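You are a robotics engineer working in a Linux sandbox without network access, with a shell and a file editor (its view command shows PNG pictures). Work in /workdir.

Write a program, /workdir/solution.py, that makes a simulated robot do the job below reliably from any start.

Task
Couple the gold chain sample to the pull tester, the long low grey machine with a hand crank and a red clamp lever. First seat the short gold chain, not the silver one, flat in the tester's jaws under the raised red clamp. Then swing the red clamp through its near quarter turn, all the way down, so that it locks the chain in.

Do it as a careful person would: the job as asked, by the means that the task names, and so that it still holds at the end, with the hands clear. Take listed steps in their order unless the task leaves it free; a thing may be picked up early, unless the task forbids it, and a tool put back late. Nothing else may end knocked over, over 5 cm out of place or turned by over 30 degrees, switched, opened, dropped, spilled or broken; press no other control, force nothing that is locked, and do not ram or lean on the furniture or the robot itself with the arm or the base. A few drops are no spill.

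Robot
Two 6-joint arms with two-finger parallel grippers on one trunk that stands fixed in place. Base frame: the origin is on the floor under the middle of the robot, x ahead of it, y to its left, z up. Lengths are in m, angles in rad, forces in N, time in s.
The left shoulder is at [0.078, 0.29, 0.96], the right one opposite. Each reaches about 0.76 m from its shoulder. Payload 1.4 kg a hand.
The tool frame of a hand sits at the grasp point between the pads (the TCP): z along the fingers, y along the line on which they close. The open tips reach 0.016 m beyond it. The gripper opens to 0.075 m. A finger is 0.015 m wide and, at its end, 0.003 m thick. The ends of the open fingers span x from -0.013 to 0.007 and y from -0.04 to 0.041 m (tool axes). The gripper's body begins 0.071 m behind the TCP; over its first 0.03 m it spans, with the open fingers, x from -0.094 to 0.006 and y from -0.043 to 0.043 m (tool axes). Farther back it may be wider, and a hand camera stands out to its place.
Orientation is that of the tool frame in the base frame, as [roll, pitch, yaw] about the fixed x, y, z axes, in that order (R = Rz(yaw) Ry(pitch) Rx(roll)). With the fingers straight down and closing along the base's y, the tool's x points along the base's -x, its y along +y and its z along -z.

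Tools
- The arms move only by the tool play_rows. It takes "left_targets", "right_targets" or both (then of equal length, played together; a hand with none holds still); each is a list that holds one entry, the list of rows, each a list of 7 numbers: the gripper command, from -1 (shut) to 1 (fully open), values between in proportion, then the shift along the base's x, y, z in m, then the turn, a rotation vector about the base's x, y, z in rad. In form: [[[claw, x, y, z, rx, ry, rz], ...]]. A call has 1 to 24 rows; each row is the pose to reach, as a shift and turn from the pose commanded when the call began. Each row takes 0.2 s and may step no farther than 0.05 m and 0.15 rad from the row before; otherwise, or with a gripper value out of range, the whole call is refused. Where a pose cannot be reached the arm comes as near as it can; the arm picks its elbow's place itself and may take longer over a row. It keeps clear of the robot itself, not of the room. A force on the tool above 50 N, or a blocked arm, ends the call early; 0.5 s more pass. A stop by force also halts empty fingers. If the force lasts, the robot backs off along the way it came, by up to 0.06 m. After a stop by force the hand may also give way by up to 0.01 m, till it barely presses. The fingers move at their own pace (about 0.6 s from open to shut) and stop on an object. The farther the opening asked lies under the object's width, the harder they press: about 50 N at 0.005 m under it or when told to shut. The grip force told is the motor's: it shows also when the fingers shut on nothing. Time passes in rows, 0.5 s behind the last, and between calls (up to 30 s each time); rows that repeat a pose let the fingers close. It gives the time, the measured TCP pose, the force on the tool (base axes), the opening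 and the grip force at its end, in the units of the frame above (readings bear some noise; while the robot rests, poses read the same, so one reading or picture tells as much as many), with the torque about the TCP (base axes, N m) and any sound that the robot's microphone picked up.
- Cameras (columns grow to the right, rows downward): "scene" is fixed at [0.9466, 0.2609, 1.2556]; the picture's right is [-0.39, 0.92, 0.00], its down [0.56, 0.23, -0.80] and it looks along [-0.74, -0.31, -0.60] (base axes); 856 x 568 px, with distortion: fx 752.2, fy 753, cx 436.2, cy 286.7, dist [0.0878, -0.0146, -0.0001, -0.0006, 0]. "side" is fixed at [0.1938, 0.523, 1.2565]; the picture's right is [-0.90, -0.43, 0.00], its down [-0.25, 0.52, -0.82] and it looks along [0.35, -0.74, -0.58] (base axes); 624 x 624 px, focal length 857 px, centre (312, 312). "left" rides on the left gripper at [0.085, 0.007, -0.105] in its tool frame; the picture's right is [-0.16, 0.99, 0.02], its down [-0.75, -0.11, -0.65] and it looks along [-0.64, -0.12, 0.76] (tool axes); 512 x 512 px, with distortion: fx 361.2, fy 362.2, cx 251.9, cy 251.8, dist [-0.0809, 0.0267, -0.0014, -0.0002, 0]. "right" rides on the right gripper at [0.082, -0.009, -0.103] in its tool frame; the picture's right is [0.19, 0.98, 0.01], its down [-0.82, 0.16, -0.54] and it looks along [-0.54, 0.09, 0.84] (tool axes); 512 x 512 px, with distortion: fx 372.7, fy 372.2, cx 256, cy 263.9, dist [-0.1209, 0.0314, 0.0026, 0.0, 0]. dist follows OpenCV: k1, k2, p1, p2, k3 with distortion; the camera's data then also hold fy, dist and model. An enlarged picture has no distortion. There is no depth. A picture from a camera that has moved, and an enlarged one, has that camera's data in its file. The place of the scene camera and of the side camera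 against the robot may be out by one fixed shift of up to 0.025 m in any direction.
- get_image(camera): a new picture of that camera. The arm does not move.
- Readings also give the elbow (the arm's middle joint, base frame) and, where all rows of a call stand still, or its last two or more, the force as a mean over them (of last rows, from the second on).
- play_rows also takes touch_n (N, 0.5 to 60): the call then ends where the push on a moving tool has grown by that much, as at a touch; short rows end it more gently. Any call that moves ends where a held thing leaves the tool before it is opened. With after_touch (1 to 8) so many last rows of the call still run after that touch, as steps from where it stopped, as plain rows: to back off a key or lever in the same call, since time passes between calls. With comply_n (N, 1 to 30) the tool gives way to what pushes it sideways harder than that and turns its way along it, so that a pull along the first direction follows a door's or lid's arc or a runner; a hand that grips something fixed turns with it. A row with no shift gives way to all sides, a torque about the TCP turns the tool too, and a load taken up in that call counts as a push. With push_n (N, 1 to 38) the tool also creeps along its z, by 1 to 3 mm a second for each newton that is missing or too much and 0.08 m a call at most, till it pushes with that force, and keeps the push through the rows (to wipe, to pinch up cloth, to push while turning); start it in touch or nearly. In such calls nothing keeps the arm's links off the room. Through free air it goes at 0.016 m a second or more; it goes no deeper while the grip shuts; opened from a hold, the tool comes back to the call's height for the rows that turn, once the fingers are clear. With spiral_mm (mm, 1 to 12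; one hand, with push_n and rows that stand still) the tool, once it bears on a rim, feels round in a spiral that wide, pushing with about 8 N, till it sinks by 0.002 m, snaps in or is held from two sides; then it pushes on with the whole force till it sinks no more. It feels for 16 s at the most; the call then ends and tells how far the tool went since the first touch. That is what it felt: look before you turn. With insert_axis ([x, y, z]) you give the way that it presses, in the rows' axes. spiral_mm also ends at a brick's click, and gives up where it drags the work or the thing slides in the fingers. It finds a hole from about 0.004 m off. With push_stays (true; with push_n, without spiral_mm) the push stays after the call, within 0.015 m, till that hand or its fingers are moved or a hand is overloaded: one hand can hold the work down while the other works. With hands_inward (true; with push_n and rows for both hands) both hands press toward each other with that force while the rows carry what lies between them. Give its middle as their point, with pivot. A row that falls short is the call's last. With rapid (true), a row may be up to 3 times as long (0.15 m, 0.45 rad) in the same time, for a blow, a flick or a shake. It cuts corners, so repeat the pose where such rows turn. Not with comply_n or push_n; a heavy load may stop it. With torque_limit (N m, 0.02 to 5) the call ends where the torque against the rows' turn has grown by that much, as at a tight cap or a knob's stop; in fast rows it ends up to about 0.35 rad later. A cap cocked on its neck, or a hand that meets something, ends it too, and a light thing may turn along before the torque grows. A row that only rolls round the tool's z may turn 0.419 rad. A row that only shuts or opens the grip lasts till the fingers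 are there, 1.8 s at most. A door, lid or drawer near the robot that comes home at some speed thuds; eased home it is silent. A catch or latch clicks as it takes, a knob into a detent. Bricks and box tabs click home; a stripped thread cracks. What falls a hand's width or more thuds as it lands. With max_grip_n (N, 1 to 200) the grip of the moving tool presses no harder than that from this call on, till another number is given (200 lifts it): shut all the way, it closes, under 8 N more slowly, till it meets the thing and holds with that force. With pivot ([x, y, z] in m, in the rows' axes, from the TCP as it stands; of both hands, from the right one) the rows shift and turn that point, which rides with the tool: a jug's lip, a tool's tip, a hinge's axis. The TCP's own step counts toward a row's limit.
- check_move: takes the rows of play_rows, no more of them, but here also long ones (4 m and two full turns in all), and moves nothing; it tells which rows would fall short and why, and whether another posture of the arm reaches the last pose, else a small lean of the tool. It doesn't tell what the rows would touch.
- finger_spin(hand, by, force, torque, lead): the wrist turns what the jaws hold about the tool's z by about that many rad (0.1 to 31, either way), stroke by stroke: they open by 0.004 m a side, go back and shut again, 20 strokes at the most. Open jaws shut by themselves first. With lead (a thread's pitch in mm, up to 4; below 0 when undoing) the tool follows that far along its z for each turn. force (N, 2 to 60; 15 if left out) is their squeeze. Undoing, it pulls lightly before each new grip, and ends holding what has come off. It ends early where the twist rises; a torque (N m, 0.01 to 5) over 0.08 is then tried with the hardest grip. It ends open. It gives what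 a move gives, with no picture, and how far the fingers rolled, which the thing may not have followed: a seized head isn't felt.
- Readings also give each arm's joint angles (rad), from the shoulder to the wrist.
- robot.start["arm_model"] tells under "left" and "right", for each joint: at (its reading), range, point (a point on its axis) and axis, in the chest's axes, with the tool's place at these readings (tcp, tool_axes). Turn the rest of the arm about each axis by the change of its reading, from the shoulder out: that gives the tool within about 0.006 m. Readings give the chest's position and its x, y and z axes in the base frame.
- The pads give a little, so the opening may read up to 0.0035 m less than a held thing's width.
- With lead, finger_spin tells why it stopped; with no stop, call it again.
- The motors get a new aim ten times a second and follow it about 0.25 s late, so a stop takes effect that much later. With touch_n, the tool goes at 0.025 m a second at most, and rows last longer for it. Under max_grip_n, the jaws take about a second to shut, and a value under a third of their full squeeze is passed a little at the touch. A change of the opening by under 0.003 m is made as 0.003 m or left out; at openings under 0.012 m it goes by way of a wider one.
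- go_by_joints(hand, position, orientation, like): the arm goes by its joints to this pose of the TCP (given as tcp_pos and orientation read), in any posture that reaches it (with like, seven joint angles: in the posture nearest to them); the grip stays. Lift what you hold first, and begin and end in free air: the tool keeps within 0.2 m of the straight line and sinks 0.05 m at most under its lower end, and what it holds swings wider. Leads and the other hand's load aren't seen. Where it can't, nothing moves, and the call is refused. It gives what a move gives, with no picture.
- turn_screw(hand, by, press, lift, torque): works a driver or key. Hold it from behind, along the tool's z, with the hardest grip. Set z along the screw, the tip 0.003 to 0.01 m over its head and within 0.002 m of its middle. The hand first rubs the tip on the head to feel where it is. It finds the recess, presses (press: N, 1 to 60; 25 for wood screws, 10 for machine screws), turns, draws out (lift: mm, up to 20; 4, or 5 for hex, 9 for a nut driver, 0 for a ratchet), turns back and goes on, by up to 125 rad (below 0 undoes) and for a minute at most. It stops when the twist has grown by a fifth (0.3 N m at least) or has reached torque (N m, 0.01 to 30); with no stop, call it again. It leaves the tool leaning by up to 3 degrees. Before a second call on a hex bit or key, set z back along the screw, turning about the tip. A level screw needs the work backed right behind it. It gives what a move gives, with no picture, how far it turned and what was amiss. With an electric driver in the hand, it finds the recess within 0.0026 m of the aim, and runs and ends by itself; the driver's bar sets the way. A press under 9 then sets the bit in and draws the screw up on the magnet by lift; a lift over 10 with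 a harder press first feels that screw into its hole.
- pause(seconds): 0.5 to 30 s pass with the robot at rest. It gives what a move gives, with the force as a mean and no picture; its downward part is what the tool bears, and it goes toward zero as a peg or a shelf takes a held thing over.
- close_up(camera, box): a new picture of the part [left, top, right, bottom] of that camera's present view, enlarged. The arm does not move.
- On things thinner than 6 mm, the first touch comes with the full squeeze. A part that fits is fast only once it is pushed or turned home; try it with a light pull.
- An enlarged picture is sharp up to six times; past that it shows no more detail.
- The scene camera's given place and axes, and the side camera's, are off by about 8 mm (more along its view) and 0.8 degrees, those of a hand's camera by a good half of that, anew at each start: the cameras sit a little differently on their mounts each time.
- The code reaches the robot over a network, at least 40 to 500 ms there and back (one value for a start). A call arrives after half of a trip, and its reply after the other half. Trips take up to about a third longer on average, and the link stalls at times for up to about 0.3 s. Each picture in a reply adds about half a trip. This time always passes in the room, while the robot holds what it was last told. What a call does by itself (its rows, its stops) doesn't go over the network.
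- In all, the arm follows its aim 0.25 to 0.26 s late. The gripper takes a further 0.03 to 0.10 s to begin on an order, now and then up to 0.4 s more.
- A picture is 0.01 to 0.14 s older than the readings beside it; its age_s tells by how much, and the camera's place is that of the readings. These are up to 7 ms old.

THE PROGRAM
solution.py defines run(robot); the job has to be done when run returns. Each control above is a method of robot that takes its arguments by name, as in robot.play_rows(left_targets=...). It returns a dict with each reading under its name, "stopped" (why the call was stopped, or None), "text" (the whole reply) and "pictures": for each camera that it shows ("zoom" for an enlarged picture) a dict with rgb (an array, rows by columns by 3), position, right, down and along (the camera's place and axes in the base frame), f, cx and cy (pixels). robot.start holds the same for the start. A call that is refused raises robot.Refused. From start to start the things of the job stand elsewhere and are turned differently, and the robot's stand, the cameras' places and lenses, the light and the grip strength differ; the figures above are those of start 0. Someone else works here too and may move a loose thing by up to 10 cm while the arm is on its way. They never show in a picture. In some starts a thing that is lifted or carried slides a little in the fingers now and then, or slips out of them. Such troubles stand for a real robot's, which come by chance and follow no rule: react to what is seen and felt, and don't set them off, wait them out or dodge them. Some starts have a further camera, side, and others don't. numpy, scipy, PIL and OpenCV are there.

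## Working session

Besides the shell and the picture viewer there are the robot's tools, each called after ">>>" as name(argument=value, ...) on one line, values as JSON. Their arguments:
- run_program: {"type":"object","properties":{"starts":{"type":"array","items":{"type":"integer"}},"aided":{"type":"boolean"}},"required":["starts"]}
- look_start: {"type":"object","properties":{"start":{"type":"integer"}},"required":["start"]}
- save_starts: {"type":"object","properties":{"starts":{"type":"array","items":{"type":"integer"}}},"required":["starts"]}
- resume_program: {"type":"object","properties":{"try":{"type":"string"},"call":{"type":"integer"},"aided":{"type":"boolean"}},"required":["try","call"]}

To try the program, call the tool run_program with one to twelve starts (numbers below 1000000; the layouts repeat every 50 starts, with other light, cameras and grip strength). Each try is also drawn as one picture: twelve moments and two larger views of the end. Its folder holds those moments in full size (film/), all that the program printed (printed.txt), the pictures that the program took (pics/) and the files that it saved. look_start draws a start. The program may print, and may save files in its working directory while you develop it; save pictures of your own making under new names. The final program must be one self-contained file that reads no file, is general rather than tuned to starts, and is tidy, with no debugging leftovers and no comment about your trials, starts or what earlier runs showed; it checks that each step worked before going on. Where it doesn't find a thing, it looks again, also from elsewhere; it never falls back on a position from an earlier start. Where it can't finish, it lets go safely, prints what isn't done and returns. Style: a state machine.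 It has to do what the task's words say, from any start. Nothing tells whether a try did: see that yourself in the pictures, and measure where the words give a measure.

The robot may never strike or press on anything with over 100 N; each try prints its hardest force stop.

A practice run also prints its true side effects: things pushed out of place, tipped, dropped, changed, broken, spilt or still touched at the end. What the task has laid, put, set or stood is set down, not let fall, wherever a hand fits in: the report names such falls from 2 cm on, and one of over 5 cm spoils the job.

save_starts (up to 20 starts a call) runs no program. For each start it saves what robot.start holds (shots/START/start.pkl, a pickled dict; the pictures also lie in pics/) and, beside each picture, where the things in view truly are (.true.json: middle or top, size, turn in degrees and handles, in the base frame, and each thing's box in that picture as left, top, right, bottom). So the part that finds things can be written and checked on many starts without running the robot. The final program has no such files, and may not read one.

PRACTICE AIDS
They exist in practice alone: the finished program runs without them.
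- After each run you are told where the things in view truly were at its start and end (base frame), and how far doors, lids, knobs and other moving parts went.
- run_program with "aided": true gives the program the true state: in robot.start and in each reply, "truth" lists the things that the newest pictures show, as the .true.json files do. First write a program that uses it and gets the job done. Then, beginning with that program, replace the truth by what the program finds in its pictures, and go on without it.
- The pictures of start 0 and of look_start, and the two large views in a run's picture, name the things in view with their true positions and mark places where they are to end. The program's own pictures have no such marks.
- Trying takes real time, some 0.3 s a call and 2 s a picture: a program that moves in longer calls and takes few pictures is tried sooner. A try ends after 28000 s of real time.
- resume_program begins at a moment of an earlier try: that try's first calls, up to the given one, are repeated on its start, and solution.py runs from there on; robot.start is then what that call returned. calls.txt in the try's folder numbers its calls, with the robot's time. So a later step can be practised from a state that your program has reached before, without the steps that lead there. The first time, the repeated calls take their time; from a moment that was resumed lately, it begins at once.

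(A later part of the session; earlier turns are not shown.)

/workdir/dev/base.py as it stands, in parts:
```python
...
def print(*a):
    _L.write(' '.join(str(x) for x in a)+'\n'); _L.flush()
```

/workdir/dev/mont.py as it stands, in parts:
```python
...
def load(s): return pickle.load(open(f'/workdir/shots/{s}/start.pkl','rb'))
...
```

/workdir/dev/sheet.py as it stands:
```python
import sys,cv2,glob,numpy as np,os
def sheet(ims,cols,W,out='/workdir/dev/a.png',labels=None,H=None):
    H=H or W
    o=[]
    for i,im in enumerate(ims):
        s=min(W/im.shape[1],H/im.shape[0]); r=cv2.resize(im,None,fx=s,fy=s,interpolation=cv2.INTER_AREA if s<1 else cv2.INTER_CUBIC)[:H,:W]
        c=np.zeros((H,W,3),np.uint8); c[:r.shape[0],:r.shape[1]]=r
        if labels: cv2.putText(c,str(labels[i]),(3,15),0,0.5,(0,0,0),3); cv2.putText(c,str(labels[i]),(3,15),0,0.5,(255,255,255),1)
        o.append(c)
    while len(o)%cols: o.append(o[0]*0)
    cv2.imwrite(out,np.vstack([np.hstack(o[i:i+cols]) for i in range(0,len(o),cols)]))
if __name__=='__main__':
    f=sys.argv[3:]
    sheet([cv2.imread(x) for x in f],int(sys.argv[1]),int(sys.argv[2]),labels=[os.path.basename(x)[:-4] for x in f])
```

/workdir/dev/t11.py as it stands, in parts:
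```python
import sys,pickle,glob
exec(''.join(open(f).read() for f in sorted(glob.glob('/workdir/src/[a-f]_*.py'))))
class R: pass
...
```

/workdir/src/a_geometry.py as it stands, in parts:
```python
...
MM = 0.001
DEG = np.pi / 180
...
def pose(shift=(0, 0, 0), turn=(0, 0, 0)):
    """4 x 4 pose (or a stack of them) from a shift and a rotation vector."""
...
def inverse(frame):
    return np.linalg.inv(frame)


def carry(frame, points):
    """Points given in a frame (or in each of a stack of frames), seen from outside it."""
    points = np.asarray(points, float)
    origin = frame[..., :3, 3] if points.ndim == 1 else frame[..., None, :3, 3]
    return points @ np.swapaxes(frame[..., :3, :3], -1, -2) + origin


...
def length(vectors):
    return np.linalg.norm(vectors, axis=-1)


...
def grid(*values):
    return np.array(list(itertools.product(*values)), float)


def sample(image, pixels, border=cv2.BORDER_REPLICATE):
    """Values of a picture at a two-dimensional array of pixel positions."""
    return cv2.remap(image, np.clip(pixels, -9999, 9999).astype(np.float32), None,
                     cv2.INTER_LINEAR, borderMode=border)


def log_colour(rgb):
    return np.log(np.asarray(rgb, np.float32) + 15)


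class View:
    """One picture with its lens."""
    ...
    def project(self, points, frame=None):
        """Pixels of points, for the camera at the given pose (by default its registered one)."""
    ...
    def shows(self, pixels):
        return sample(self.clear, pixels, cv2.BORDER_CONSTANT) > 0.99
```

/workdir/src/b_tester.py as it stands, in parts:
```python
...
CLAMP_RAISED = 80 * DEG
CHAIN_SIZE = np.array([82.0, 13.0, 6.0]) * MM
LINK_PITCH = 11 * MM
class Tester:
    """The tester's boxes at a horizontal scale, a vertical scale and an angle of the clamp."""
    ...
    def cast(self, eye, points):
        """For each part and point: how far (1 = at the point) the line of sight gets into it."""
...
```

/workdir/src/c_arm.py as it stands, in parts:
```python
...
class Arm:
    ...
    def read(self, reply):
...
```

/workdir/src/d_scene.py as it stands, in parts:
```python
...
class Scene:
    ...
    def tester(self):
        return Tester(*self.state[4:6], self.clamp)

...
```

>>> run_program(starts=[54,57,59,68,71,74,80,86], aided=true)

```text
start 54: the program ran to its end; ended at 44 s after 24 calls; force stops 0; side effects: none; picture: runs/008_start54/film.png
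truly, at the start (base frame, m): chain test length middle [0.479, 0.273, 0.723], turned 87.0 degrees; pull tester jaws top [0.552, -0.118, 0.766], turned -92.0 degrees; pull tester clamp middle [0.583, -0.119, 0.84], turned to 80.0 degrees (shut 0.0, open 80.0); pull tester power switch middle [0.567, -0.031, 0.815], turned to -0.0 degrees (shut 0.0, open 24.0); pull tester crank middle [0.548, -0.339, 0.775], turned to 0.0 degrees (shut 0.0, open 360.0)
truly, at the end (base frame, m): chain test length middle [0.479, 0.273, 0.723], turned 87.0 degrees; pull tester jaws top [0.552, -0.118, 0.766], turned -92.0 degrees; pull tester clamp middle [0.583, -0.119, 0.84], turned to 80.0 degrees (shut 0.0, open 80.0); pull tester crank middle [0.548, -0.339, 0.775], turned to 0.0 degrees (shut 0.0, open 360.0); chain test length middle [0.447, 0.472, 0.723], turned -92.0 degrees
truly, parts that move: pull tester clamp turns from 0 (shut) to 80 (open) degrees: 80 at the start, 80 to 80 on the way, 80 at the end; pull tester power switch turns from 0 (shut) to 24 (open) degrees: -0 at the start, -0 to -0 on the way, -0 at the end; pull tester crank turns from 0 (shut) to 360 (open) degrees: 0 at the start, 0 to 0 on the way, 0 at the end; nickel tester lid turns from 0 (shut) to 85 (open) degrees: -0 at the start, -0 to -0 on the way, -0 at the end

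start 57: the program ran to its end; ended at 48 s after 24 calls; force stops 0; side effects: none; picture: runs/008_start57/film.png
truly, at the start (base frame, m): chain test length middle [0.432, 0.191, 0.629], turned -149.0 degrees; pull tester jaws top [0.606, -0.068, 0.669], turned -92.0 degrees; pull tester clamp middle [0.634, -0.069, 0.736], turned to 80.0 degrees (shut 0.0, open 80.0); pull tester power switch middle [0.621, 0.011, 0.715], turned to -0.0 degrees (shut 0.0, open 24.0); pull tester crank middle [0.6, -0.265, 0.678], turned to 0.0 degrees (shut 0.0, open 360.0); chain test length middle [0.51, 0.451, 0.629], turned -92.0 degrees
truly, at the end (base frame, m): chain test length middle [0.432, 0.191, 0.629], turned -149.0 degrees; pull tester jaws top [0.606, -0.068, 0.669], turned -92.0 degrees; pull tester clamp middle [0.634, -0.069, 0.736], turned to 80.0 degrees (shut 0.0, open 80.0)
truly, parts that move: pull tester clamp turns from 0 (shut) to 80 (open) degrees: 80 at the start, 80 to 80 on the way, 80 at the end; pull tester power switch turns from 0 (shut) to 24 (open) degrees: -0 at the start, -0 to -0 on the way, -0 at the end; pull tester crank turns from 0 (shut) to 360 (open) degrees: 0 at the start, 0 to 0 on the way, 0 at the end; nickel tester power switch turns from 0 (shut) to 24 (open) degrees: -0 at the start, -0 to -0 on the way, -0 at the end; nickel tester test button slides from 0 (shut) to 4 (open) mm: -0 at the start, -0 to -0 on the way, -0 at the end; nickel tester lid turns from 0 (shut) to 85 (open) degrees: -0 at the start, -0 to -0 on the way, -0 at the end

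start 59: the program ran to its end; ended at 36 s after 24 calls; force stops 0; side effects: none; picture: runs/008_start59/film.png
truly, at the start (base frame, m): chain test length middle [0.427, 0.036, 0.876], turned 65.0 degrees; pull tester jaws top [0.573, -0.058, 0.928], turned -94.0 degrees; pull tester clamp middle [0.606, -0.06, 1.007], turned to 80.0 degrees (shut 0.0, open 80.0); green pass tub middle [0.422, -0.466, 0.901], turned -85.0 degrees; chain test length middle [0.53, 0.367, 0.876], turned -94.0 degrees; pull tester crank middle [0.559, -0.287, 0.942], turned to 0.0 degrees (shut 0.0, open 360.0); pull tester power switch middle [0.593, 0.033, 0.987], turned to -0.0 degrees (shut 0.0, open 24.0); red reject tub middle [0.407, -0.798, 0.901], turned -112.0 degrees; magnifying glass middle [0.709, 0.415, 0.883], turned -88.0 degrees
truly, at the end (base frame, m): chain test length middle [0.427, 0.036, 0.876], turned 65.0 degrees; pull tester jaws top [0.573, -0.058, 0.928], turned -94.0 degrees; pull tester clamp middle [0.606, -0.06, 1.007], turned to 80.0 degrees (shut 0.0, open 80.0); green pass tub middle [0.422, -0.466, 0.901], turned -85.0 degrees; pull tester crank middle [0.559, -0.287, 0.942], turned to 0.0 degrees (shut 0.0, open 360.0); chain test length middle [0.53, 0.367, 0.876], turned -94.0 degrees
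truly, parts that move: pull tester clamp turns from 0 (shut) to 80 (open) degrees: 80 at the start, 80 to 80 on the way, 80 at the end; pull tester crank turns from 0 (shut) to 360 (open) degrees: 0 at the start, 0 to 0 on the way, 0 at the end; pull tester power switch turns from 0 (shut) to 24 (open) degrees: -0 at the start, -0 to -0 on the way, -0 at the end

start 68: the program ran to its end; ended at 36 s after 24 calls; force stops 0; side effects: none; picture: runs/008_start68/film.png
truly, at the start (base frame, m): chain test length middle [0.461, 0.196, 0.786], turned 97.0 degrees; pull tester jaws top [0.688, -0.137, 0.832], turned -88.0 degrees; pull tester clamp middle [0.72, -0.136, 0.907], turned to 80.0 degrees (shut 0.0, open 80.0); chain test length middle [0.541, 0.417, 0.786], turned -88.0 degrees; pull tester crank middle [0.698, -0.357, 0.843], turned to 0.0 degrees (shut 0.0, open 360.0); green pass tub middle [0.59, -0.55, 0.807], turned -84.0 degrees; nickel tester power switch middle [0.625, 0.572, 0.88], turned to -0.0 degrees (shut 0.0, open 24.0); pull tester power switch middle [0.699, -0.049, 0.885], turned to -0.0 degrees (shut 0.0, open 24.0); nickel tester test button middle [0.628, 0.624, 0.884], slid to -0.0 (shut 0.0, open 0.004); magnifying glass middle [0.791, 0.332, 0.792], turned -67.0 degrees
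truly, at the end (base frame, m): chain test length middle [0.461, 0.196, 0.786], turned 97.0 degrees; pull tester jaws top [0.688, -0.137, 0.832], turned -88.0 degrees; pull tester clamp middle [0.72, -0.136, 0.907], turned to 80.0 degrees (shut 0.0, open 80.0); chain test length middle [0.541, 0.417, 0.786], turned -88.0 degrees; nickel tester power switch middle [0.625, 0.572, 0.88], turned to -0.0 degrees (shut 0.0, open 24.0)
truly, parts that move: pull tester clamp turns from 0 (shut) to 80 (open) degrees: 80 at the start, 80 to 80 on the way, 80 at the end; pull tester crank turns from 0 (shut) to 360 (open) degrees: 0 at the start, 0 to 0 on the way, 0 at the end; nickel tester power switch turns from 0 (shut) to 24 (open) degrees: -0 at the start, -0 to -0 on the way, -0 at the end; pull tester power switch turns from 0 (shut) to 24 (open) degrees: -0 at the start, -0 to -0 on the way, -0 at the end; nickel tester test button slides from 0 (shut) to 4 (open) mm: -0 at the start, -0 to -0 on the way, -0 at the end; nickel tester lid turns from 0 (shut) to 85 (open) degrees: -0 at the start, -0 to -0 on the way, -0 at the end

start 71: the program ran to its end; ended at 35 s after 24 calls; force stops 0; side effects: none; picture: runs/008_start71/film.png
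truly, at the start (base frame, m): chain test length middle [0.501, 0.126, 0.64], turned 95.0 degrees; pull tester jaws top [0.572, -0.01, 0.681], turned -88.0 degrees; pull tester clamp middle [0.602, -0.009, 0.75], turned to 80.0 degrees (shut 0.0, open 80.0); pull tester power switch middle [0.581, 0.074, 0.727], turned to -0.0 degrees (shut 0.0, open 24.0); pull tester crank middle [0.583, -0.217, 0.689], turned to 0.0 degrees (shut 0.0, open 360.0); chain test length middle [0.421, 0.453, 0.64], turned -88.0 degrees; green pass tub middle [0.508, -0.409, 0.658], turned -37.0 degrees
truly, at the end (base frame, m): chain test length middle [0.501, 0.126, 0.64], turned 95.0 degrees; pull tester jaws top [0.572, -0.01, 0.681], turned -88.0 degrees; pull tester clamp middle [0.602, -0.009, 0.75], turned to 80.0 degrees (shut 0.0, open 80.0)
truly, parts that move: pull tester clamp turns from 0 (shut) to 80 (open) degrees: 80 at the start, 80 to 80 on the way, 80 at the end; pull tester power switch turns from 0 (shut) to 24 (open) degrees: -0 at the start, -0 to -0 on the way, -0 at the end; pull tester crank turns from 0 (shut) to 360 (open) degrees: 0 at the start, 0 to 0 on the way, 0 at the end; nickel tester power switch turns from 0 (shut) to 24 (open) degrees: -0 at the start, -0 to -0 on the way, -0 at the end; nickel tester test button slides from 0 (shut) to 4 (open) mm: -0 at the start, -0 to -0 on the way, -0 at the end; nickel tester lid turns from 0 (shut) to 85 (open) degrees: -0 at the start, -0 to -0 on the way, -0 at the end

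start 74: the program ran to its end; ended at 40 s after 24 calls; force stops 0; side effects: none; picture: runs/008_start74/film.png
truly, at the start (base frame, m): chain test length middle [0.563, 0.147, 0.785], turned -148.0 degrees; pull tester jaws top [0.726, -0.106, 0.837], turned -96.0 degrees; pull tester clamp middle [0.759, -0.11, 0.915], turned to 80.0 degrees (shut 0.0, open 80.0); pull tester crank middle [0.704, -0.335, 0.85], turned to 0.0 degrees (shut 0.0, open 360.0); chain test length middle [0.645, 0.477, 0.785], turned -96.0 degrees; green pass tub middle [0.599, -0.613, 0.81], turned -126.0 degrees
truly, at the end (base frame, m): chain test length middle [0.563, 0.147, 0.785], turned -148.0 degrees; pull tester jaws top [0.726, -0.106, 0.837], turned -96.0 degrees; pull tester clamp middle [0.759, -0.11, 0.915], turned to 80.0 degrees (shut 0.0, open 80.0)
truly, parts that move: pull tester clamp turns from 0 (shut) to 80 (open) degrees: 80 at the start, 80 to 80 on the way, 80 at the end; pull tester crank turns from 0 (shut) to 360 (open) degrees: 0 at the start, 0 to 0 on the way, 0 at the end; pull tester power switch turns from 0 (shut) to 24 (open) degrees: -0 at the start, -0 to -0 on the way, -0 at the end; nickel tester power switch turns from 0 (shut) to 24 (open) degrees: -0 at the start, -0 to -0 on the way, -0 at the end

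start 80: the program ran to its end; ended at 41 s after 24 calls; force stops 0; side effects: none; picture: runs/008_start80/film.png
truly, at the start (base frame, m): chain test length middle [0.289, 0.179, 0.785], turned -18.0 degrees; pull tester jaws top [0.47, -0.196, 0.832], turned -94.0 degrees; pull tester clamp middle [0.502, -0.198, 0.909], turned to 80.0 degrees (shut 0.0, open 80.0); chain test length middle [0.382, 0.407, 0.785], turned -94.0 degrees; magnifying glass middle [0.56, 0.284, 0.791], turned -71.0 degrees; nickel tester power switch middle [0.482, 0.533, 0.881], turned to -0.0 degrees (shut 0.0, open 24.0); pull tester power switch middle [0.49, -0.108, 0.886], turned to -0.0 degrees (shut 0.0, open 24.0); nickel tester test button middle [0.491, 0.585, 0.885], slid to -0.0 (shut 0.0, open 0.004); green pass tub middle [0.374, -0.666, 0.806], turned -52.0 degrees; nickel tester middle [0.622, 0.638, 0.85], turned -94.0 degrees; nickel tester lid middle [0.665, 0.635, 0.972], turned to -0.0 degrees (shut 0.0, open 85.0); bead hank middle [0.729, -0.406, 0.825], turned -2.0 degrees; bead hank middle [0.746, -0.255, 0.825], turned -14.0 degrees
truly, at the end (base frame, m): chain test length middle [0.289, 0.179, 0.785], turned -18.0 degrees; pull tester jaws top [0.47, -0.196, 0.832], turned -94.0 degrees; pull tester clamp middle [0.502, -0.198, 0.909], turned to 80.0 degrees (shut 0.0, open 80.0); pull tester crank middle [0.456, -0.42, 0.843], turned to 0.0 degrees (shut 0.0, open 360.0); nickel tester power switch middle [0.482, 0.533, 0.881], turned to -0.0 degrees (shut 0.0, open 24.0); chain test length middle [0.382, 0.407, 0.785], turned -94.0 degrees; nickel tester test button middle [0.491, 0.585, 0.885], slid to -0.0 (shut 0.0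, open 0.004); green pass tub middle [0.374, -0.666, 0.806], turned -52.0 degrees; pull tester power switch middle [0.49, -0.108, 0.886], turned to -0.0 degrees (shut 0.0, open 24.0)
truly, parts that move: pull tester clamp turns from 0 (shut) to 80 (open) degrees: 80 at the start, 80 to 80 on the way, 80 at the end; nickel tester power switch turns from 0 (shut) to 24 (open) degrees: -0 at the start, -0 to -0 on the way, -0 at the end; pull tester power switch turns from 0 (shut) to 24 (open) degrees: -0 at the start, -0 to -0 on the way, -0 at the end; nickel tester test button slides from 0 (shut) to 4 (open) mm: -0 at the start, -0 to -0 on the way, -0 at the end; nickel tester lid turns from 0 (shut) to 85 (open) degrees: -0 at the start, -0 to -0 on the way, -0 at the end; pull tester crank turns from 0 (shut) to 360 (open) degrees: 0 at the start, 0 to 0 on the way, 0 at the end

start 86: the program ran to its end; ended at 34 s after 24 calls; force stops 0; side effects: none; picture: runs/008_start86/film.png
truly, at the start (base frame, m): chain test length middle [0.324, 0.42, 0.739], turned -30.0 degrees; pull tester jaws top [0.522, 0.065, 0.784], turned -84.0 degrees; pull tester clamp middle [0.551, 0.068, 0.853], turned to 80.0 degrees (shut 0.0, open 80.0); pull tester power switch middle [0.526, 0.146, 0.835], turned to -0.0 degrees (shut 0.0, open 24.0); pull tester crank middle [0.546, -0.133, 0.795], turned to 0.0 degrees (shut 0.0, open 360.0); chain test length middle [0.358, 0.546, 0.739], turned -84.0 degrees; magnifying glass middle [0.523, 0.475, 0.745], turned 4.0 degrees; green pass tub middle [0.503, -0.319, 0.76], turned -120.0 degrees
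truly, at the end (base frame, m): chain test length middle [0.324, 0.42, 0.739], turned -30.0 degrees; pull tester jaws top [0.522, 0.065, 0.784], turned -84.0 degrees; pull tester clamp middle [0.551, 0.068, 0.853], turned to 80.0 degrees (shut 0.0, open 80.0); chain test length middle [0.358, 0.546, 0.739], turned -84.0 degrees; nickel tester power switch middle [0.417, 0.678, 0.824], turned to -0.0 degrees (shut 0.0, open 24.0); green pass tub middle [0.503, -0.319, 0.76], turned -120.0 degrees; pull tester power switch middle [0.526, 0.146, 0.835], turned to -0.0 degrees (shut 0.0, open 24.0)
truly, parts that move: pull tester clamp turns from 0 (shut) to 80 (open) degrees: 80 at the start, 80 to 80 on the way, 80 at the end; pull tester power switch turns from 0 (shut) to 24 (open) degrees: -0 at the start, -0 to -0 on the way, -0 at the end; pull tester crank turns from 0 (shut) to 360 (open) degrees: 0 at the start, 0 to 0 on the way, 0 at the end; nickel tester power switch turns from 0 (shut) to 24 (open) degrees: -0 at the start, -0 to -0 on the way, -0 at the end; nickel tester test button slides from 0 (shut) to 4 (open) mm: -0 at the start, -0 to -0 on the way, -0 at the end; nickel tester lid turns from 0 (shut) to 85 (open) degrees: -0 at the start, -0 to -0 on the way, -0 at the end
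```

```bash
cd /workdir && export OMP_NUM_THREADS=1 && for s in 54 57 59 68 71 74 80 86; do echo $s $(cat runs/008_start$s/dbg.txt | cut -c1-100| awk '{print $1,$2}' | tr '\n' ' ') $(tail -1 runs/008_start$s/dbg.txt); done
cat > src/e_chain.py <<'E'


# ---------------------------------------------------------------------------- finding the chain

def disc(size):
    return cv2.getStructuringElement(cv2.MORPH_ELLIPSE, (size, size))


def chain_zones(along, across):
    """Soft masks of a chain's body and of the rim round it, at offsets from its middle in mm."""
    half_length, half_width = CHAIN_SIZE[:2] / MM / 2
    beyond = np.hypot(np.maximum(np.abs(along) - half_length + half_width, 0), across) - half_width
    body = np.clip(0.5 - beyond / 2, 0, 1)
    return body, (1 - body) * np.clip(7 - beyond, 0, 1)


class Plan:
    """A view redrawn as seen from straight above a plane, one pixel to a mm of the chain."""

    def __init__(self, view, tester, plane, reach):
        self.plane, self.pixel = plane, MM * tester.scale[0]
        self.middle = (np.broadcast_to(reach, 2) / self.pixel / 4).round().astype(int) * 4
        columns, rows = np.meshgrid(*[np.arange(-half, half) for half in self.middle])
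        self.points = carry(plane, np.dstack([columns, rows, 0 * rows]) * self.pixel)
        pixels = view.project(self.points)
        coarse = self.points[2::4, 2::4]
        eye = view.pose[:3, 3]
        free = tester.cast(eye, coarse.reshape(-1, 3)).min(0).reshape(coarse.shape[:2]) > 1
        detail = view.focal[0] * MM * ((eye - coarse) @ plane[:3, 2]) / length(eye - coarse) ** 2
        self.seen = view.shows(pixels) & np.kron(free & (detail > 0.3), np.ones((4, 4), bool))
        self.colour = cv2.GaussianBlur(sample(log_colour(view.rgb), pixels), (0, 0), 0.7)

    def texture(self):
        """Contrast of details no wider than a link; plain faces and their edges have none."""
        hidden = 9 * ~self.seen[..., None].astype(bool).astype(np.float32).astype(bool)
        hidden = hidden.astype(np.float32)
        closed = cv2.erode(cv2.dilate(self.colour - hidden, disc(11)), disc(11))
        opened = cv2.dilate(cv2.erode(self.colour + hidden, disc(11)), disc(11))
        return (closed - opened)[..., :2].max(2) * self.seen

    def chains(self, headings=np.arange(0, 180, 10) * DEG, count=6):
        texture = self.texture()
        busy = np.dstack([texture ** 2 / (texture ** 2 + 0.15 ** 2), self.seen]).astype(np.float32)
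        small = cv2.resize(busy, None, fx=0.5, fy=0.5, interpolation=cv2.INTER_AREA)
        offsets = np.add.outer(1j * np.arange(-48, 49, 2), np.arange(-48, 49, 2))
        scores = []
        for heading in headings:
            local = offsets * np.exp(-1j * heading)
            body, rim = (cv2.filter2D(small, -1, zone / zone.sum(), borderType=cv2.BORDER_CONSTANT)
                         for zone in chain_zones(local.real, local.imag))
            scores.append(body[..., 0] - 1.2 * rim[..., 0] / np.maximum(rim[..., 1], 0.2))
        best, found = np.max(scores, 0), []
        for _ in range(count):
            _, score, _, (column, row) = cv2.minMaxLoc(best)
            if score < 0.1:
                break
            heading = headings[np.argmax([layer[row, column] for layer in scores])]
            found.append(self.inspect(texture, 2 * column + 2j * row, heading))
            found[-1]["score"] = score
            cv2.circle(best, (column, row), 15, 0, -1)
        return found

    def inspect(self, texture, centre, heading):
        along, across = np.meshgrid(np.arange(-48.0, 49), np.arange(-13.0, 14))
        body, rim = chain_zones(along, across)

        def strips(image, centres, headings):
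            spots = np.reshape(centres, (-1, 1)) + np.outer(np.exp(1j * headings), along + 1j * across)
            return sample(image, np.dstack([spots.real, spots.imag]), cv2.BORDER_CONSTANT)

        seen = self.seen.astype(np.float32)
        for stride in (2.0, 0.7, 0.3):
            level = np.median(strips(texture, centre, heading)[0, body.ravel() > 0.9])
            votes = np.clip(texture / max(level, 0.02) - 0.4, -0.3, 0.3) * seen
            tries = grid(range(-4, 5), range(-2, 3), range(-2, 3)) * stride
            centres = centre + (tries[:, 0] + 1j * tries[:, 1]) * np.exp(1j * heading)
            headings = heading + 1.5 * DEG * tries[:, 2]
            best = (strips(votes, centres, headings) @ body.ravel()).argmax()
            centre, heading = centres[best], headings[best]
        strip, shown = (strips(image, centre, heading).reshape(body.shape) for image in (texture, seen))
        colour = strips(self.colour, centre, heading).reshape(body.shape + (3,))
        core = (np.abs(across) <= 4) & (np.abs(along) <= 38)
        links = strip[core].reshape(9, 7, 11).mean((0, 2))
        line = colour[11:16, 8:-8, 0].mean(0)
        line = (line - np.convolve(np.pad(line, 5, "reflect"), np.ones(11) / 11, "valid")) * (shown[13, 8:-8] > 0.9)
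        beat = 2 * (line[11:] @ line[:-11]) / (line[11:] @ line[11:] + line[:-11] @ line[:-11] + 1e-9)
        blue = colour[..., 2] - colour[..., 0]
        around = (rim > 0.9) & (shown > 0.9)
        spot = (np.array([centre.real, centre.imag]) - self.middle) * self.pixel
        return dict(pose=self.plane @ pose([*spot, 0], heading * Z), level=level, shown=shown[core].mean(),
                    even=np.sort(links)[0] / (np.median(links) + 1e-6), beat=beat,
                    rim=strip[around].mean() / (level + 1e-6), colour=colour, strip=strip,
                    pale=np.percentile(blue[core], 75), warm=np.percentile(blue[core], 25), ground=np.median(blue[around]))
E
cat > dev/t12.py <<'E'
import sys,pickle,time,glob
sys.path.insert(0,'/workdir/dev')
from sheet import sheet
exec(''.join(open(f).read() for f in sorted(glob.glob('/workdir/src/[a-f]_*.py'))))
np.set_printoptions(precision=2,suppress=True,linewidth=200)
rows=[];T=[]; miss=[]
for f in sorted(glob.glob('runs/008*/views.pkl')):
    for i,d in enumerate(pickle.load(open(f,'rb'))):
        v=View.__new__(View); v.__dict__=d['view']; t=d['t']; TF=pose(t[:3],[0,0,t[3]])
        te=Tester(*d['state'][4:6],CLAMP_RAISED); t0=time.time()
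        P=Plan(v,te,pose([-0.08,0.12,te.bench+.003]),(0.28,0.56)); C=P.chains(); T.append(time.time()-t0)
        tr=[carry(inverse(TF),c['centre'])*d['state'][4]/t[4] for c in d['truth']]
        got=[0]*len(tr)
        for c in C:
            e=[length(c['pose'][:2,3]-p[:2]) for p in tr]; k=int(np.argmin(e))
            c['kind']=k if e[k]<0.03 else 2; c['err']=e[k]*1e3; c['id']=f'{f[14:16]}.{i}{d["tag"][:2]}'
            if c['kind']<2: got[k]=1
            rows.append(c)
        if not got[0]:
            px=((tr[0][:2]-[-0.08,0.12])/P.pixel+P.middle).astype(int)
            if P.seen[px[1],px[0]]: miss.append(f'{f[14:16]}.{i}{d["tag"][:2]}')
print(np.mean(T),'missed',miss)
keys=['score','level','shown','even','beat','rim','pale','warm','ground','err']
ims=[]
for k in range(3):
    R=[c for c in rows if c['kind']==k and c['shown']>0.9]; A=np.array([[c[x] for x in keys] for c in R]); print(k,len(A),keys); print(np.percentile(A,[0,5,25,50,75,95,100],axis=0))
    R=sorted(R,key=lambda c:c['beat']*(1 if k<2 else -1))[:25 if k!=1 else 15]
    for c in R:
        im=cv2.resize(np.clip(np.exp(c['colour'])-15,0,255).astype(np.uint8)[...,::-1],None,fx=3,fy=3); cv2.putText(im,f"{k} {c['id']} b{c['beat']:.2f} e{c['even']:.2f} r{c['rim']:.2f}",(2,12),0,0.45,(255,255,255),1); ims.append(im)
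sheet(ims,5,291,H=83)
E
python dev/t12.py
```

```text
54 tester [-2.2 far True far True far True far True near False near False near False [-9.9 -0.9 -0.9 -0.6 -0.3 0.6]
57 tester [ far True far True far True far True near False near False near False [ 4.6 -0.9 -2.1 -0.5 0.2 0.5]
59 tester [-3.4 far True far True far True far True near True near False near False [ 2.1 -6.6 -1.1 -0.5 -0.8 -1.6]
68 tester [-20.7 far True far True far True far True near False near False near False [ 0. -0.9 -3.6 -0.3 -0. -0.1]
71 tester [-3.2 far True far True far True far True near True near False near False [-9.2 -0.7 -0.7 0.2 -0.2 0.6]
74 tester [-5.6 far True far True far True far True near True near False near False [-5.8 0.1 -1.5 -0.6 -0.9 -0.5]
80 tester [10.8 far True far True far True far True near False near False near False [ 9. 6.9 -0. 0.2 -0.5 -0.5]
86 tester [ !! play_rows far True far True far True far True near False near False near False [-1.8 -1.7 -1.3 -0.2 0.3 0.4]
0.8511682384543948 missed ['71.0le', '71.2sc']
0 80 ['score', 'level', 'shown', 'even', 'beat', 'rim', 'pale', 'warm', 'ground', 'err']
[[ 0.17  0.15  0.94  0.01 -0.18  0.02 -1.44 -1.77 -2.09  0.56]
 [ 0.26  0.16  1.    0.01  0.22  0.03 -1.32 -1.53 -1.91  1.45]
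 [ 0.29  0.22  1.    0.03  0.53  0.09 -1.05 -1.39 -1.51  3.34]
 [ 0.35  0.28  1.    0.09  0.78  0.13 -0.92 -1.24 -1.26 14.64]
 [ 0.51  0.38  1.    0.74  0.89  0.17 -0.84 -1.09 -1.09 20.01]
 [ 0.59  0.47  1.    0.88  0.92  0.26 -0.7  -0.93 -0.81 24.53]
 [ 0.7   0.74  1.    0.94  0.97  0.58 -0.49 -0.84 -0.61 25.76]]
1 52 ['score', 'level', 'shown', 'even', 'beat', 'rim', 'pale', 'warm', 'ground', 'err']
[[ 0.26  0.17  0.94  0.01  0.15  0.02 -0.62 -1.51 -2.02  0.69]
 [ 0.28  0.21  1.    0.01  0.35  0.03 -0.56 -1.45 -1.89  2.7 ]
 [ 0.31  0.26  1.    0.02  0.58  0.09 -0.4  -1.12 -1.61  5.21]
 [ 0.34  0.31  1.    0.04  0.69  0.13 -0.27 -0.77 -1.4  15.73]
 [ 0.56  0.4   1.    0.75  0.88  0.17 -0.12 -0.54 -1.14 20.26]
 [ 0.63  0.56  1.    0.87  0.94  0.24 -0.03 -0.31 -0.78 22.94]
 [ 0.69  0.59  1.    0.92  0.96  0.27  0.03 -0.09 -0.49 26.8 ]]
2 217 ['score', 'level', 'shown', 'even', 'beat', 'rim', 'pale', 'warm', 'ground', 'err']
[[  0.11   0.01   0.9    0.01  -0.67   0.07  -1.37  -2.01  -1.78  38.94]
 [  0.15   0.07   0.95   0.11  -0.45   0.17  -0.83  -1.32  -1.25  89.28]
 [  0.22   0.14   1.     0.58  -0.18   0.26  -0.26  -0.67  -0.68 215.41]
 [  0.29   0.2    1.     0.76  -0.     0.33  -0.08  -0.31  -0.25 348.21]
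 [  0.35   0.26   1.     0.86   0.16   0.47   0.24  -0.05  -0.04 527.57]
 [  0.42   0.39   1.     0.94   0.36   0.81   0.34   0.24   0.26 726.65]
 [  0.48   0.52   1.     0.98   0.72   4.25   1.04   0.69   0.71 810.01]]
```

View /workdir/dev/a.png

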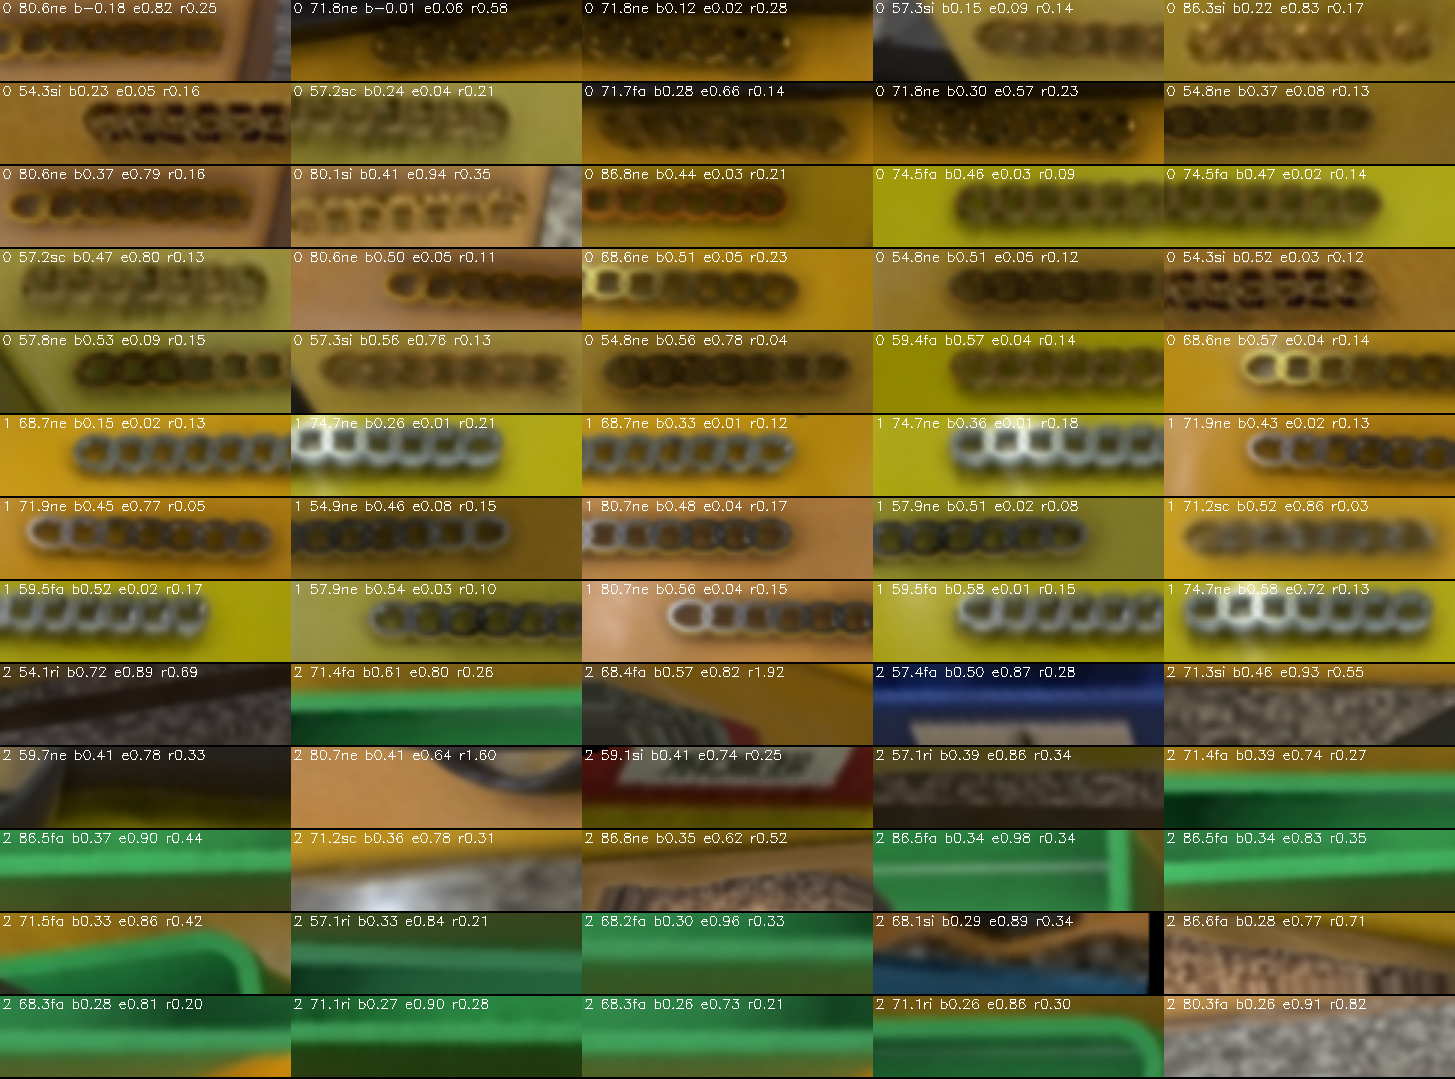

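```bash
cd /workdir && export OMP_NUM_THREADS=1 && grep '!!' runs/008_start86/dbg.txt | cut -c1-120; head -5 runs/008_start86/calls.txt | cut -c1-250
cat > src/e_chain.py <<'E'


# ---------------------------------------------------------------------------- finding the chain

ANY_HEADING = np.arange(0, 180, 10) * DEG


def disc(size):
    return cv2.getStructuringElement(cv2.MORPH_ELLIPSE, (size, size))


def chain_zones(offsets):
    """Soft masks of a chain's body and of a rim round it, at offsets (mm along + 1j * across)."""
    half_length, half_width = CHAIN_SIZE[:2] / MM / 2
    past_end = np.maximum(np.abs(offsets.real) - half_length + half_width, 0)
    beyond = np.hypot(past_end, offsets.imag) - half_width
    body = np.clip(0.5 - beyond / 2, 0, 1)
    return body, (1 - body) * np.clip(7 - beyond, 0, 1)


class TopView:
    """A view redrawn as from straight above a plane, at one pixel to a mm of the chain."""

    def __init__(self, view, tester, plane, reach):
        self.plane, self.pixel = plane, MM * tester.scale[0]
        self.middle = (np.broadcast_to(reach, 2) / self.pixel / 4).round().astype(int) * 4
        columns, rows = np.meshgrid(*[np.arange(-half, half) for half in self.middle])
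        self.points = carry(plane, np.dstack([columns, rows, 0 * rows]) * self.pixel)
        pixels = view.project(self.points)
        coarse, eye = self.points[2::4, 2::4], view.pose[:3, 3]
        free = tester.cast(eye, coarse.reshape(-1, 3)).min(0).reshape(coarse.shape[:2]) > 1
        detail = view.focal[0] * MM * ((eye - coarse) @ plane[:3, 2]) / length(eye - coarse) ** 2
        self.seen = view.shows(pixels) * np.kron(free & (detail > 0.3), np.ones((4, 4), np.float32))
        self.colour = cv2.GaussianBlur(sample(log_colour(view.rgb), pixels), (0, 0), 0.7)
        self.warmth = self.colour[..., 0] - self.colour[..., 2]

        # Texture is the contrast of details no wider than a link; plain faces and edges have none.
        layers, hidden = np.dstack([self.colour[..., 0], self.warmth]), 9 * (1 - self.seen[..., None])
        closed = cv2.erode(cv2.dilate(layers - hidden, disc(11)), disc(11))
        opened = cv2.dilate(cv2.erode(layers + hidden, disc(11)), disc(11))
        self.texture = ((closed - opened) * np.float32([1, 0.7])).max(2) * self.seen

    def bars(self, headings, count=8):
        """Middles (column + 1j * row) and headings of warm, textured bars of a chain's size."""
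        warm = (self.warmth > 0.3) & (self.colour[..., 0] > self.colour[..., 1] - 0.15)
        busy = self.texture ** 2 / (self.texture ** 2 + 0.15 ** 2) * cv2.dilate(warm * self.seen, disc(9))
        small = cv2.resize(np.dstack([busy, self.seen]), None, fx=0.5, fy=0.5, interpolation=cv2.INTER_AREA)
        offsets = np.add.outer(1j * np.arange(-48, 49, 2), np.arange(-48, 49, 2))
        scores = []
        for heading in headings:
            body, rim = (cv2.filter2D(small, -1, zone / zone.sum(), borderType=cv2.BORDER_CONSTANT)
                         for zone in chain_zones(offsets * np.exp(-1j * heading)))
            scores.append(body[..., 0] - 1.2 * rim[..., 0] / np.maximum(rim[..., 1], 0.2))
        best = np.max(scores, 0)
        for _ in range(count):
            _, score, _, (column, row) = cv2.minMaxLoc(best)
            if score < 0.1:
                return
            heading = headings[np.argmax([layer[row, column] for layer in scores])]
            yield 2 * column + 2j * row, heading
            cv2.ellipse(best, (column, row), (35, 12), heading / DEG, 0, 360, 0, -1)

    def gold_chain(self, headings=ANY_HEADING, least_shown=0.75):
        """Pose of the gold chain's middle, x along it, or None."""
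        found = [Sighting(self, *bar) for bar in self.bars(headings)]
        found = [bar for bar in found if bar.shown >= least_shown and bar.is_chain and bar.is_gold]
        return max(found, key=lambda bar: bar.rhythm - bar.rim).pose if found else None


class Sighting:
    """A bar of a top view, fitted closely and tested for links and colour."""

    OFFSETS = np.add.outer(1j * np.arange(-13, 14), np.arange(-48, 49))
    BODY, RIM = chain_zones(OFFSETS)
    CORE = (np.abs(OFFSETS.imag) <= 4) & (np.abs(OFFSETS.real) <= 38)

    def __init__(self, top, middle, heading):
        for stride in (2.0, 0.7, 0.3):
            level = max(0.02, np.percentile(self.strips(top.texture, middle, heading)[0, self.CORE], 60))
            votes = np.clip(top.texture / level - 0.35, -0.25, 0.25) * top.seen
            along, across, turn = grid(range(-4, 5), range(-2, 3), range(-2, 3)).T * stride
            middles, headings = middle + (along + 1j * across) * np.exp(1j * heading), heading + 1.5 * DEG * turn
            best = (self.strips(votes, middles, headings) * self.BODY).sum((1, 2)).argmax()
            middle, heading = middles[best], headings[best]
        spot = (np.array([middle.real, middle.imag]) - top.middle) * top.pixel
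        self.pose = top.plane @ pose([*spot, 0], heading * Z)

        texture, seen, red, warmth = (self.strips(image, middle, heading)[0]
                                      for image in (top.texture, top.seen, top.colour[..., 0], top.warmth))
        seen = seen > 0.9
        core, rim = self.CORE & seen, (self.RIM > 0.9) & seen
        self.shown = core.sum() / self.CORE.sum() * rim.any()
        if not self.shown:
            return
        self.rim = np.minimum(texture[rim] / level, 1).mean()
        self.rhythm = max(self.link_contrast(layer, core) for layer in (red, warmth)) / level
        self.filled = filled = (texture[core] > 0.3 * level).mean()
        self.is_chain = level > 0.08 and filled > 0.85 and self.rim < 0.45 and self.rhythm > 0.12
        self.level = level
        self.ground = ground = np.median(warmth[rim])
        self.links = links = max(np.percentile(warmth[core], (25, 75)), key=lambda tint: abs(tint - ground))
        self.is_gold = links > max(0.3, 0.45 * ground)
        self.colour = np.dstack([self.strips(top.colour[..., k], middle, heading)[0] for k in range(3)])

    def strips(self, image, middles, headings):
        spots = np.reshape(middles, (-1, 1)) + np.outer(np.exp(1j * headings), self.OFFSETS)
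        values = sample(np.float32(image), np.dstack([spots.real, spots.imag]), cv2.BORDER_CONSTANT)
        return values.reshape((-1,) + self.OFFSETS.shape)

    @staticmethod
    def link_contrast(layer, core):
        """How much more a strip differs from itself half a link on than a whole link on."""
        pitch = round(LINK_PITCH / MM)
        pairs = core[:, pitch:] & core[:, :-pitch]
        half, whole = ((np.roll(layer, -lag, 1) - layer)[:, :-pitch][pairs] ** 2 for lag in (pitch // 2, pitch))
        return np.sqrt(max((half - whole).sum(), 0) / max(pairs.sum(), 1))
E
cat > dev/t12.py <<'E'
import sys,pickle,time,glob
sys.path.insert(0,'/workdir/dev')
from sheet import sheet
exec(''.join(open(f).read() for f in sorted(glob.glob('/workdir/src/[a-f]_*.py'))))
np.set_printoptions(precision=2,suppress=True,linewidth=200)
rows=[];T=[]; miss=[]
for f in sorted(glob.glob('runs/008*/views.pkl')):
    for i,d in enumerate(pickle.load(open(f,'rb'))):
        v=View.__new__(View); v.__dict__=d['view']; t=d['t']; TF=pose(t[:3],[0,0,t[3]])
        te=Tester(*d['state'][4:6],CLAMP_RAISED); t0=time.time()
        P=TopView(v,te,pose([-0.08,0.12,te.bench+.003]),(0.28,0.56)); C=[Sighting(P,*b).__dict__ for b in P.bars(ANY_HEADING)]; T.append(time.time()-t0)
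        tr=[carry(inverse(TF),c['centre'])*d['state'][4]/t[4] for c in d['truth']]
        got=[0]*len(tr)
        for c in C:
            e=[length(c['pose'][:2,3]-p[:2]) for p in tr]; k=int(np.argmin(e))
            c['kind']=k if e[k]<0.03 else 2; c['err']=e[k]*1e3; c['id']=f'{f[14:16]}.{i}{d["tag"][:2]}'
            if c['kind']<2: got[k]=1
            if c['shown']>.75: rows.append(c); c['ratio']=c['links']/max(c['ground'],.1)
        if not got[0]:
            px=((tr[0][:2]-[-0.08,0.12])/P.pixel+P.middle).astype(int)
            if P.seen[px[1],px[0]]: miss.append(f'{f[14:16]}.{i}{d["tag"][:2]}')
print(np.mean(T),'missed',miss)
keys=['level','shown','filled','rhythm','rim','links','ground','ratio','err']
ims=[]
for k in range(3):
    R=[c for c in rows if c['kind']==k]; A=np.array([[c[x] for x in keys] for c in R]); print(k,len(A),'accepted',sum(c['is_chain'] and c['is_gold'] for c in R),keys); print(np.percentile(A,[0,5,50,95,100],axis=0))
    R=sorted(R,key=lambda c:(c['rhythm']-c['rim']+(c['is_chain'] and c['is_gold']))*(1 if k<1 else -1))[:10]
    for c in R:
        im=cv2.resize(np.clip(np.exp(c['colour'])-15,0,255).astype(np.uint8)[...,::-1],None,fx=3,fy=3); cv2.putText(im,f"{k} {c['id']} b{c['rhythm']:.2f} f{c['filled']:.2f} r{c['rim']:.2f} {int(c['is_chain'])}{int(c['is_gold'])}",(2,12),0,0.45,(255,255,255),1); ims.append(im)
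sheet(ims,5,291,H=83)
E
python dev/t12.py
```

```text
  !! play_rows None time: 6.5 left_tcp_pos: [0.2987, 0.4004, 1.1289] left_orientation: [3.138, 0.691, -2.742] left_force
1 2.9 s play_rows
2 4.5 s play_rows
3 6.5 s play_rows
4 9.0 s play_rows
5 11.4 s play_rows
0.8544001016351912 missed ['86.9ne']
0 42 accepted 41 ['level', 'shown', 'filled', 'rhythm', 'rim', 'links', 'ground', 'ratio', 'err']
[[ 0.15  0.8   0.84  0.28  0.06  0.69  0.58  0.47  0.24]
 [ 0.21  0.85  0.96  0.38  0.09  0.73  0.75  0.52  0.91]
 [ 0.36  1.    1.    0.68  0.15  0.98  1.19  0.78  2.73]
 [ 0.51  1.    1.    0.92  0.29  1.33  1.86  1.28  7.4 ]
 [ 0.62  1.    1.    1.03  0.44  1.57  2.    1.82 27.11]]
1 24 accepted 0 ['level', 'shown', 'filled', 'rhythm', 'rim', 'links', 'ground', 'ratio', 'err']
[[ 0.19  0.83  0.71  0.08  0.04 -0.02  0.49 -0.05  1.99]
 [ 0.28  0.88  0.81  0.37  0.04  0.02  0.8   0.02  2.  ]
 [ 0.49  1.    1.    0.78  0.08  0.19  1.36  0.15  4.18]
 [ 0.8   1.    1.    0.96  0.16  0.44  2.01  0.28 12.02]
 [ 0.96  1.    1.    1.09  0.17  0.45  2.03  0.3  25.43]]
2 327 accepted 2 ['level', 'shown', 'filled', 'rhythm', 'rim', 'links', 'ground', 'ratio', 'err']
[[  0.02   0.76   0.55   0.     0.05  -1.    -0.12  -2.11  30.03]
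 [  0.08   0.86   0.67   0.     0.13   0.05   0.07   0.13  75.09]
 [  0.23   1.     0.95   0.     0.38   0.37   0.61   0.85 255.79]
 [  0.38   1.     1.     0.23   0.76   1.87   1.69   3.33 652.6 ]
 [  0.57   1.     1.     0.62   0.91   2.29   2.14  19.31 825.8 ]]
```

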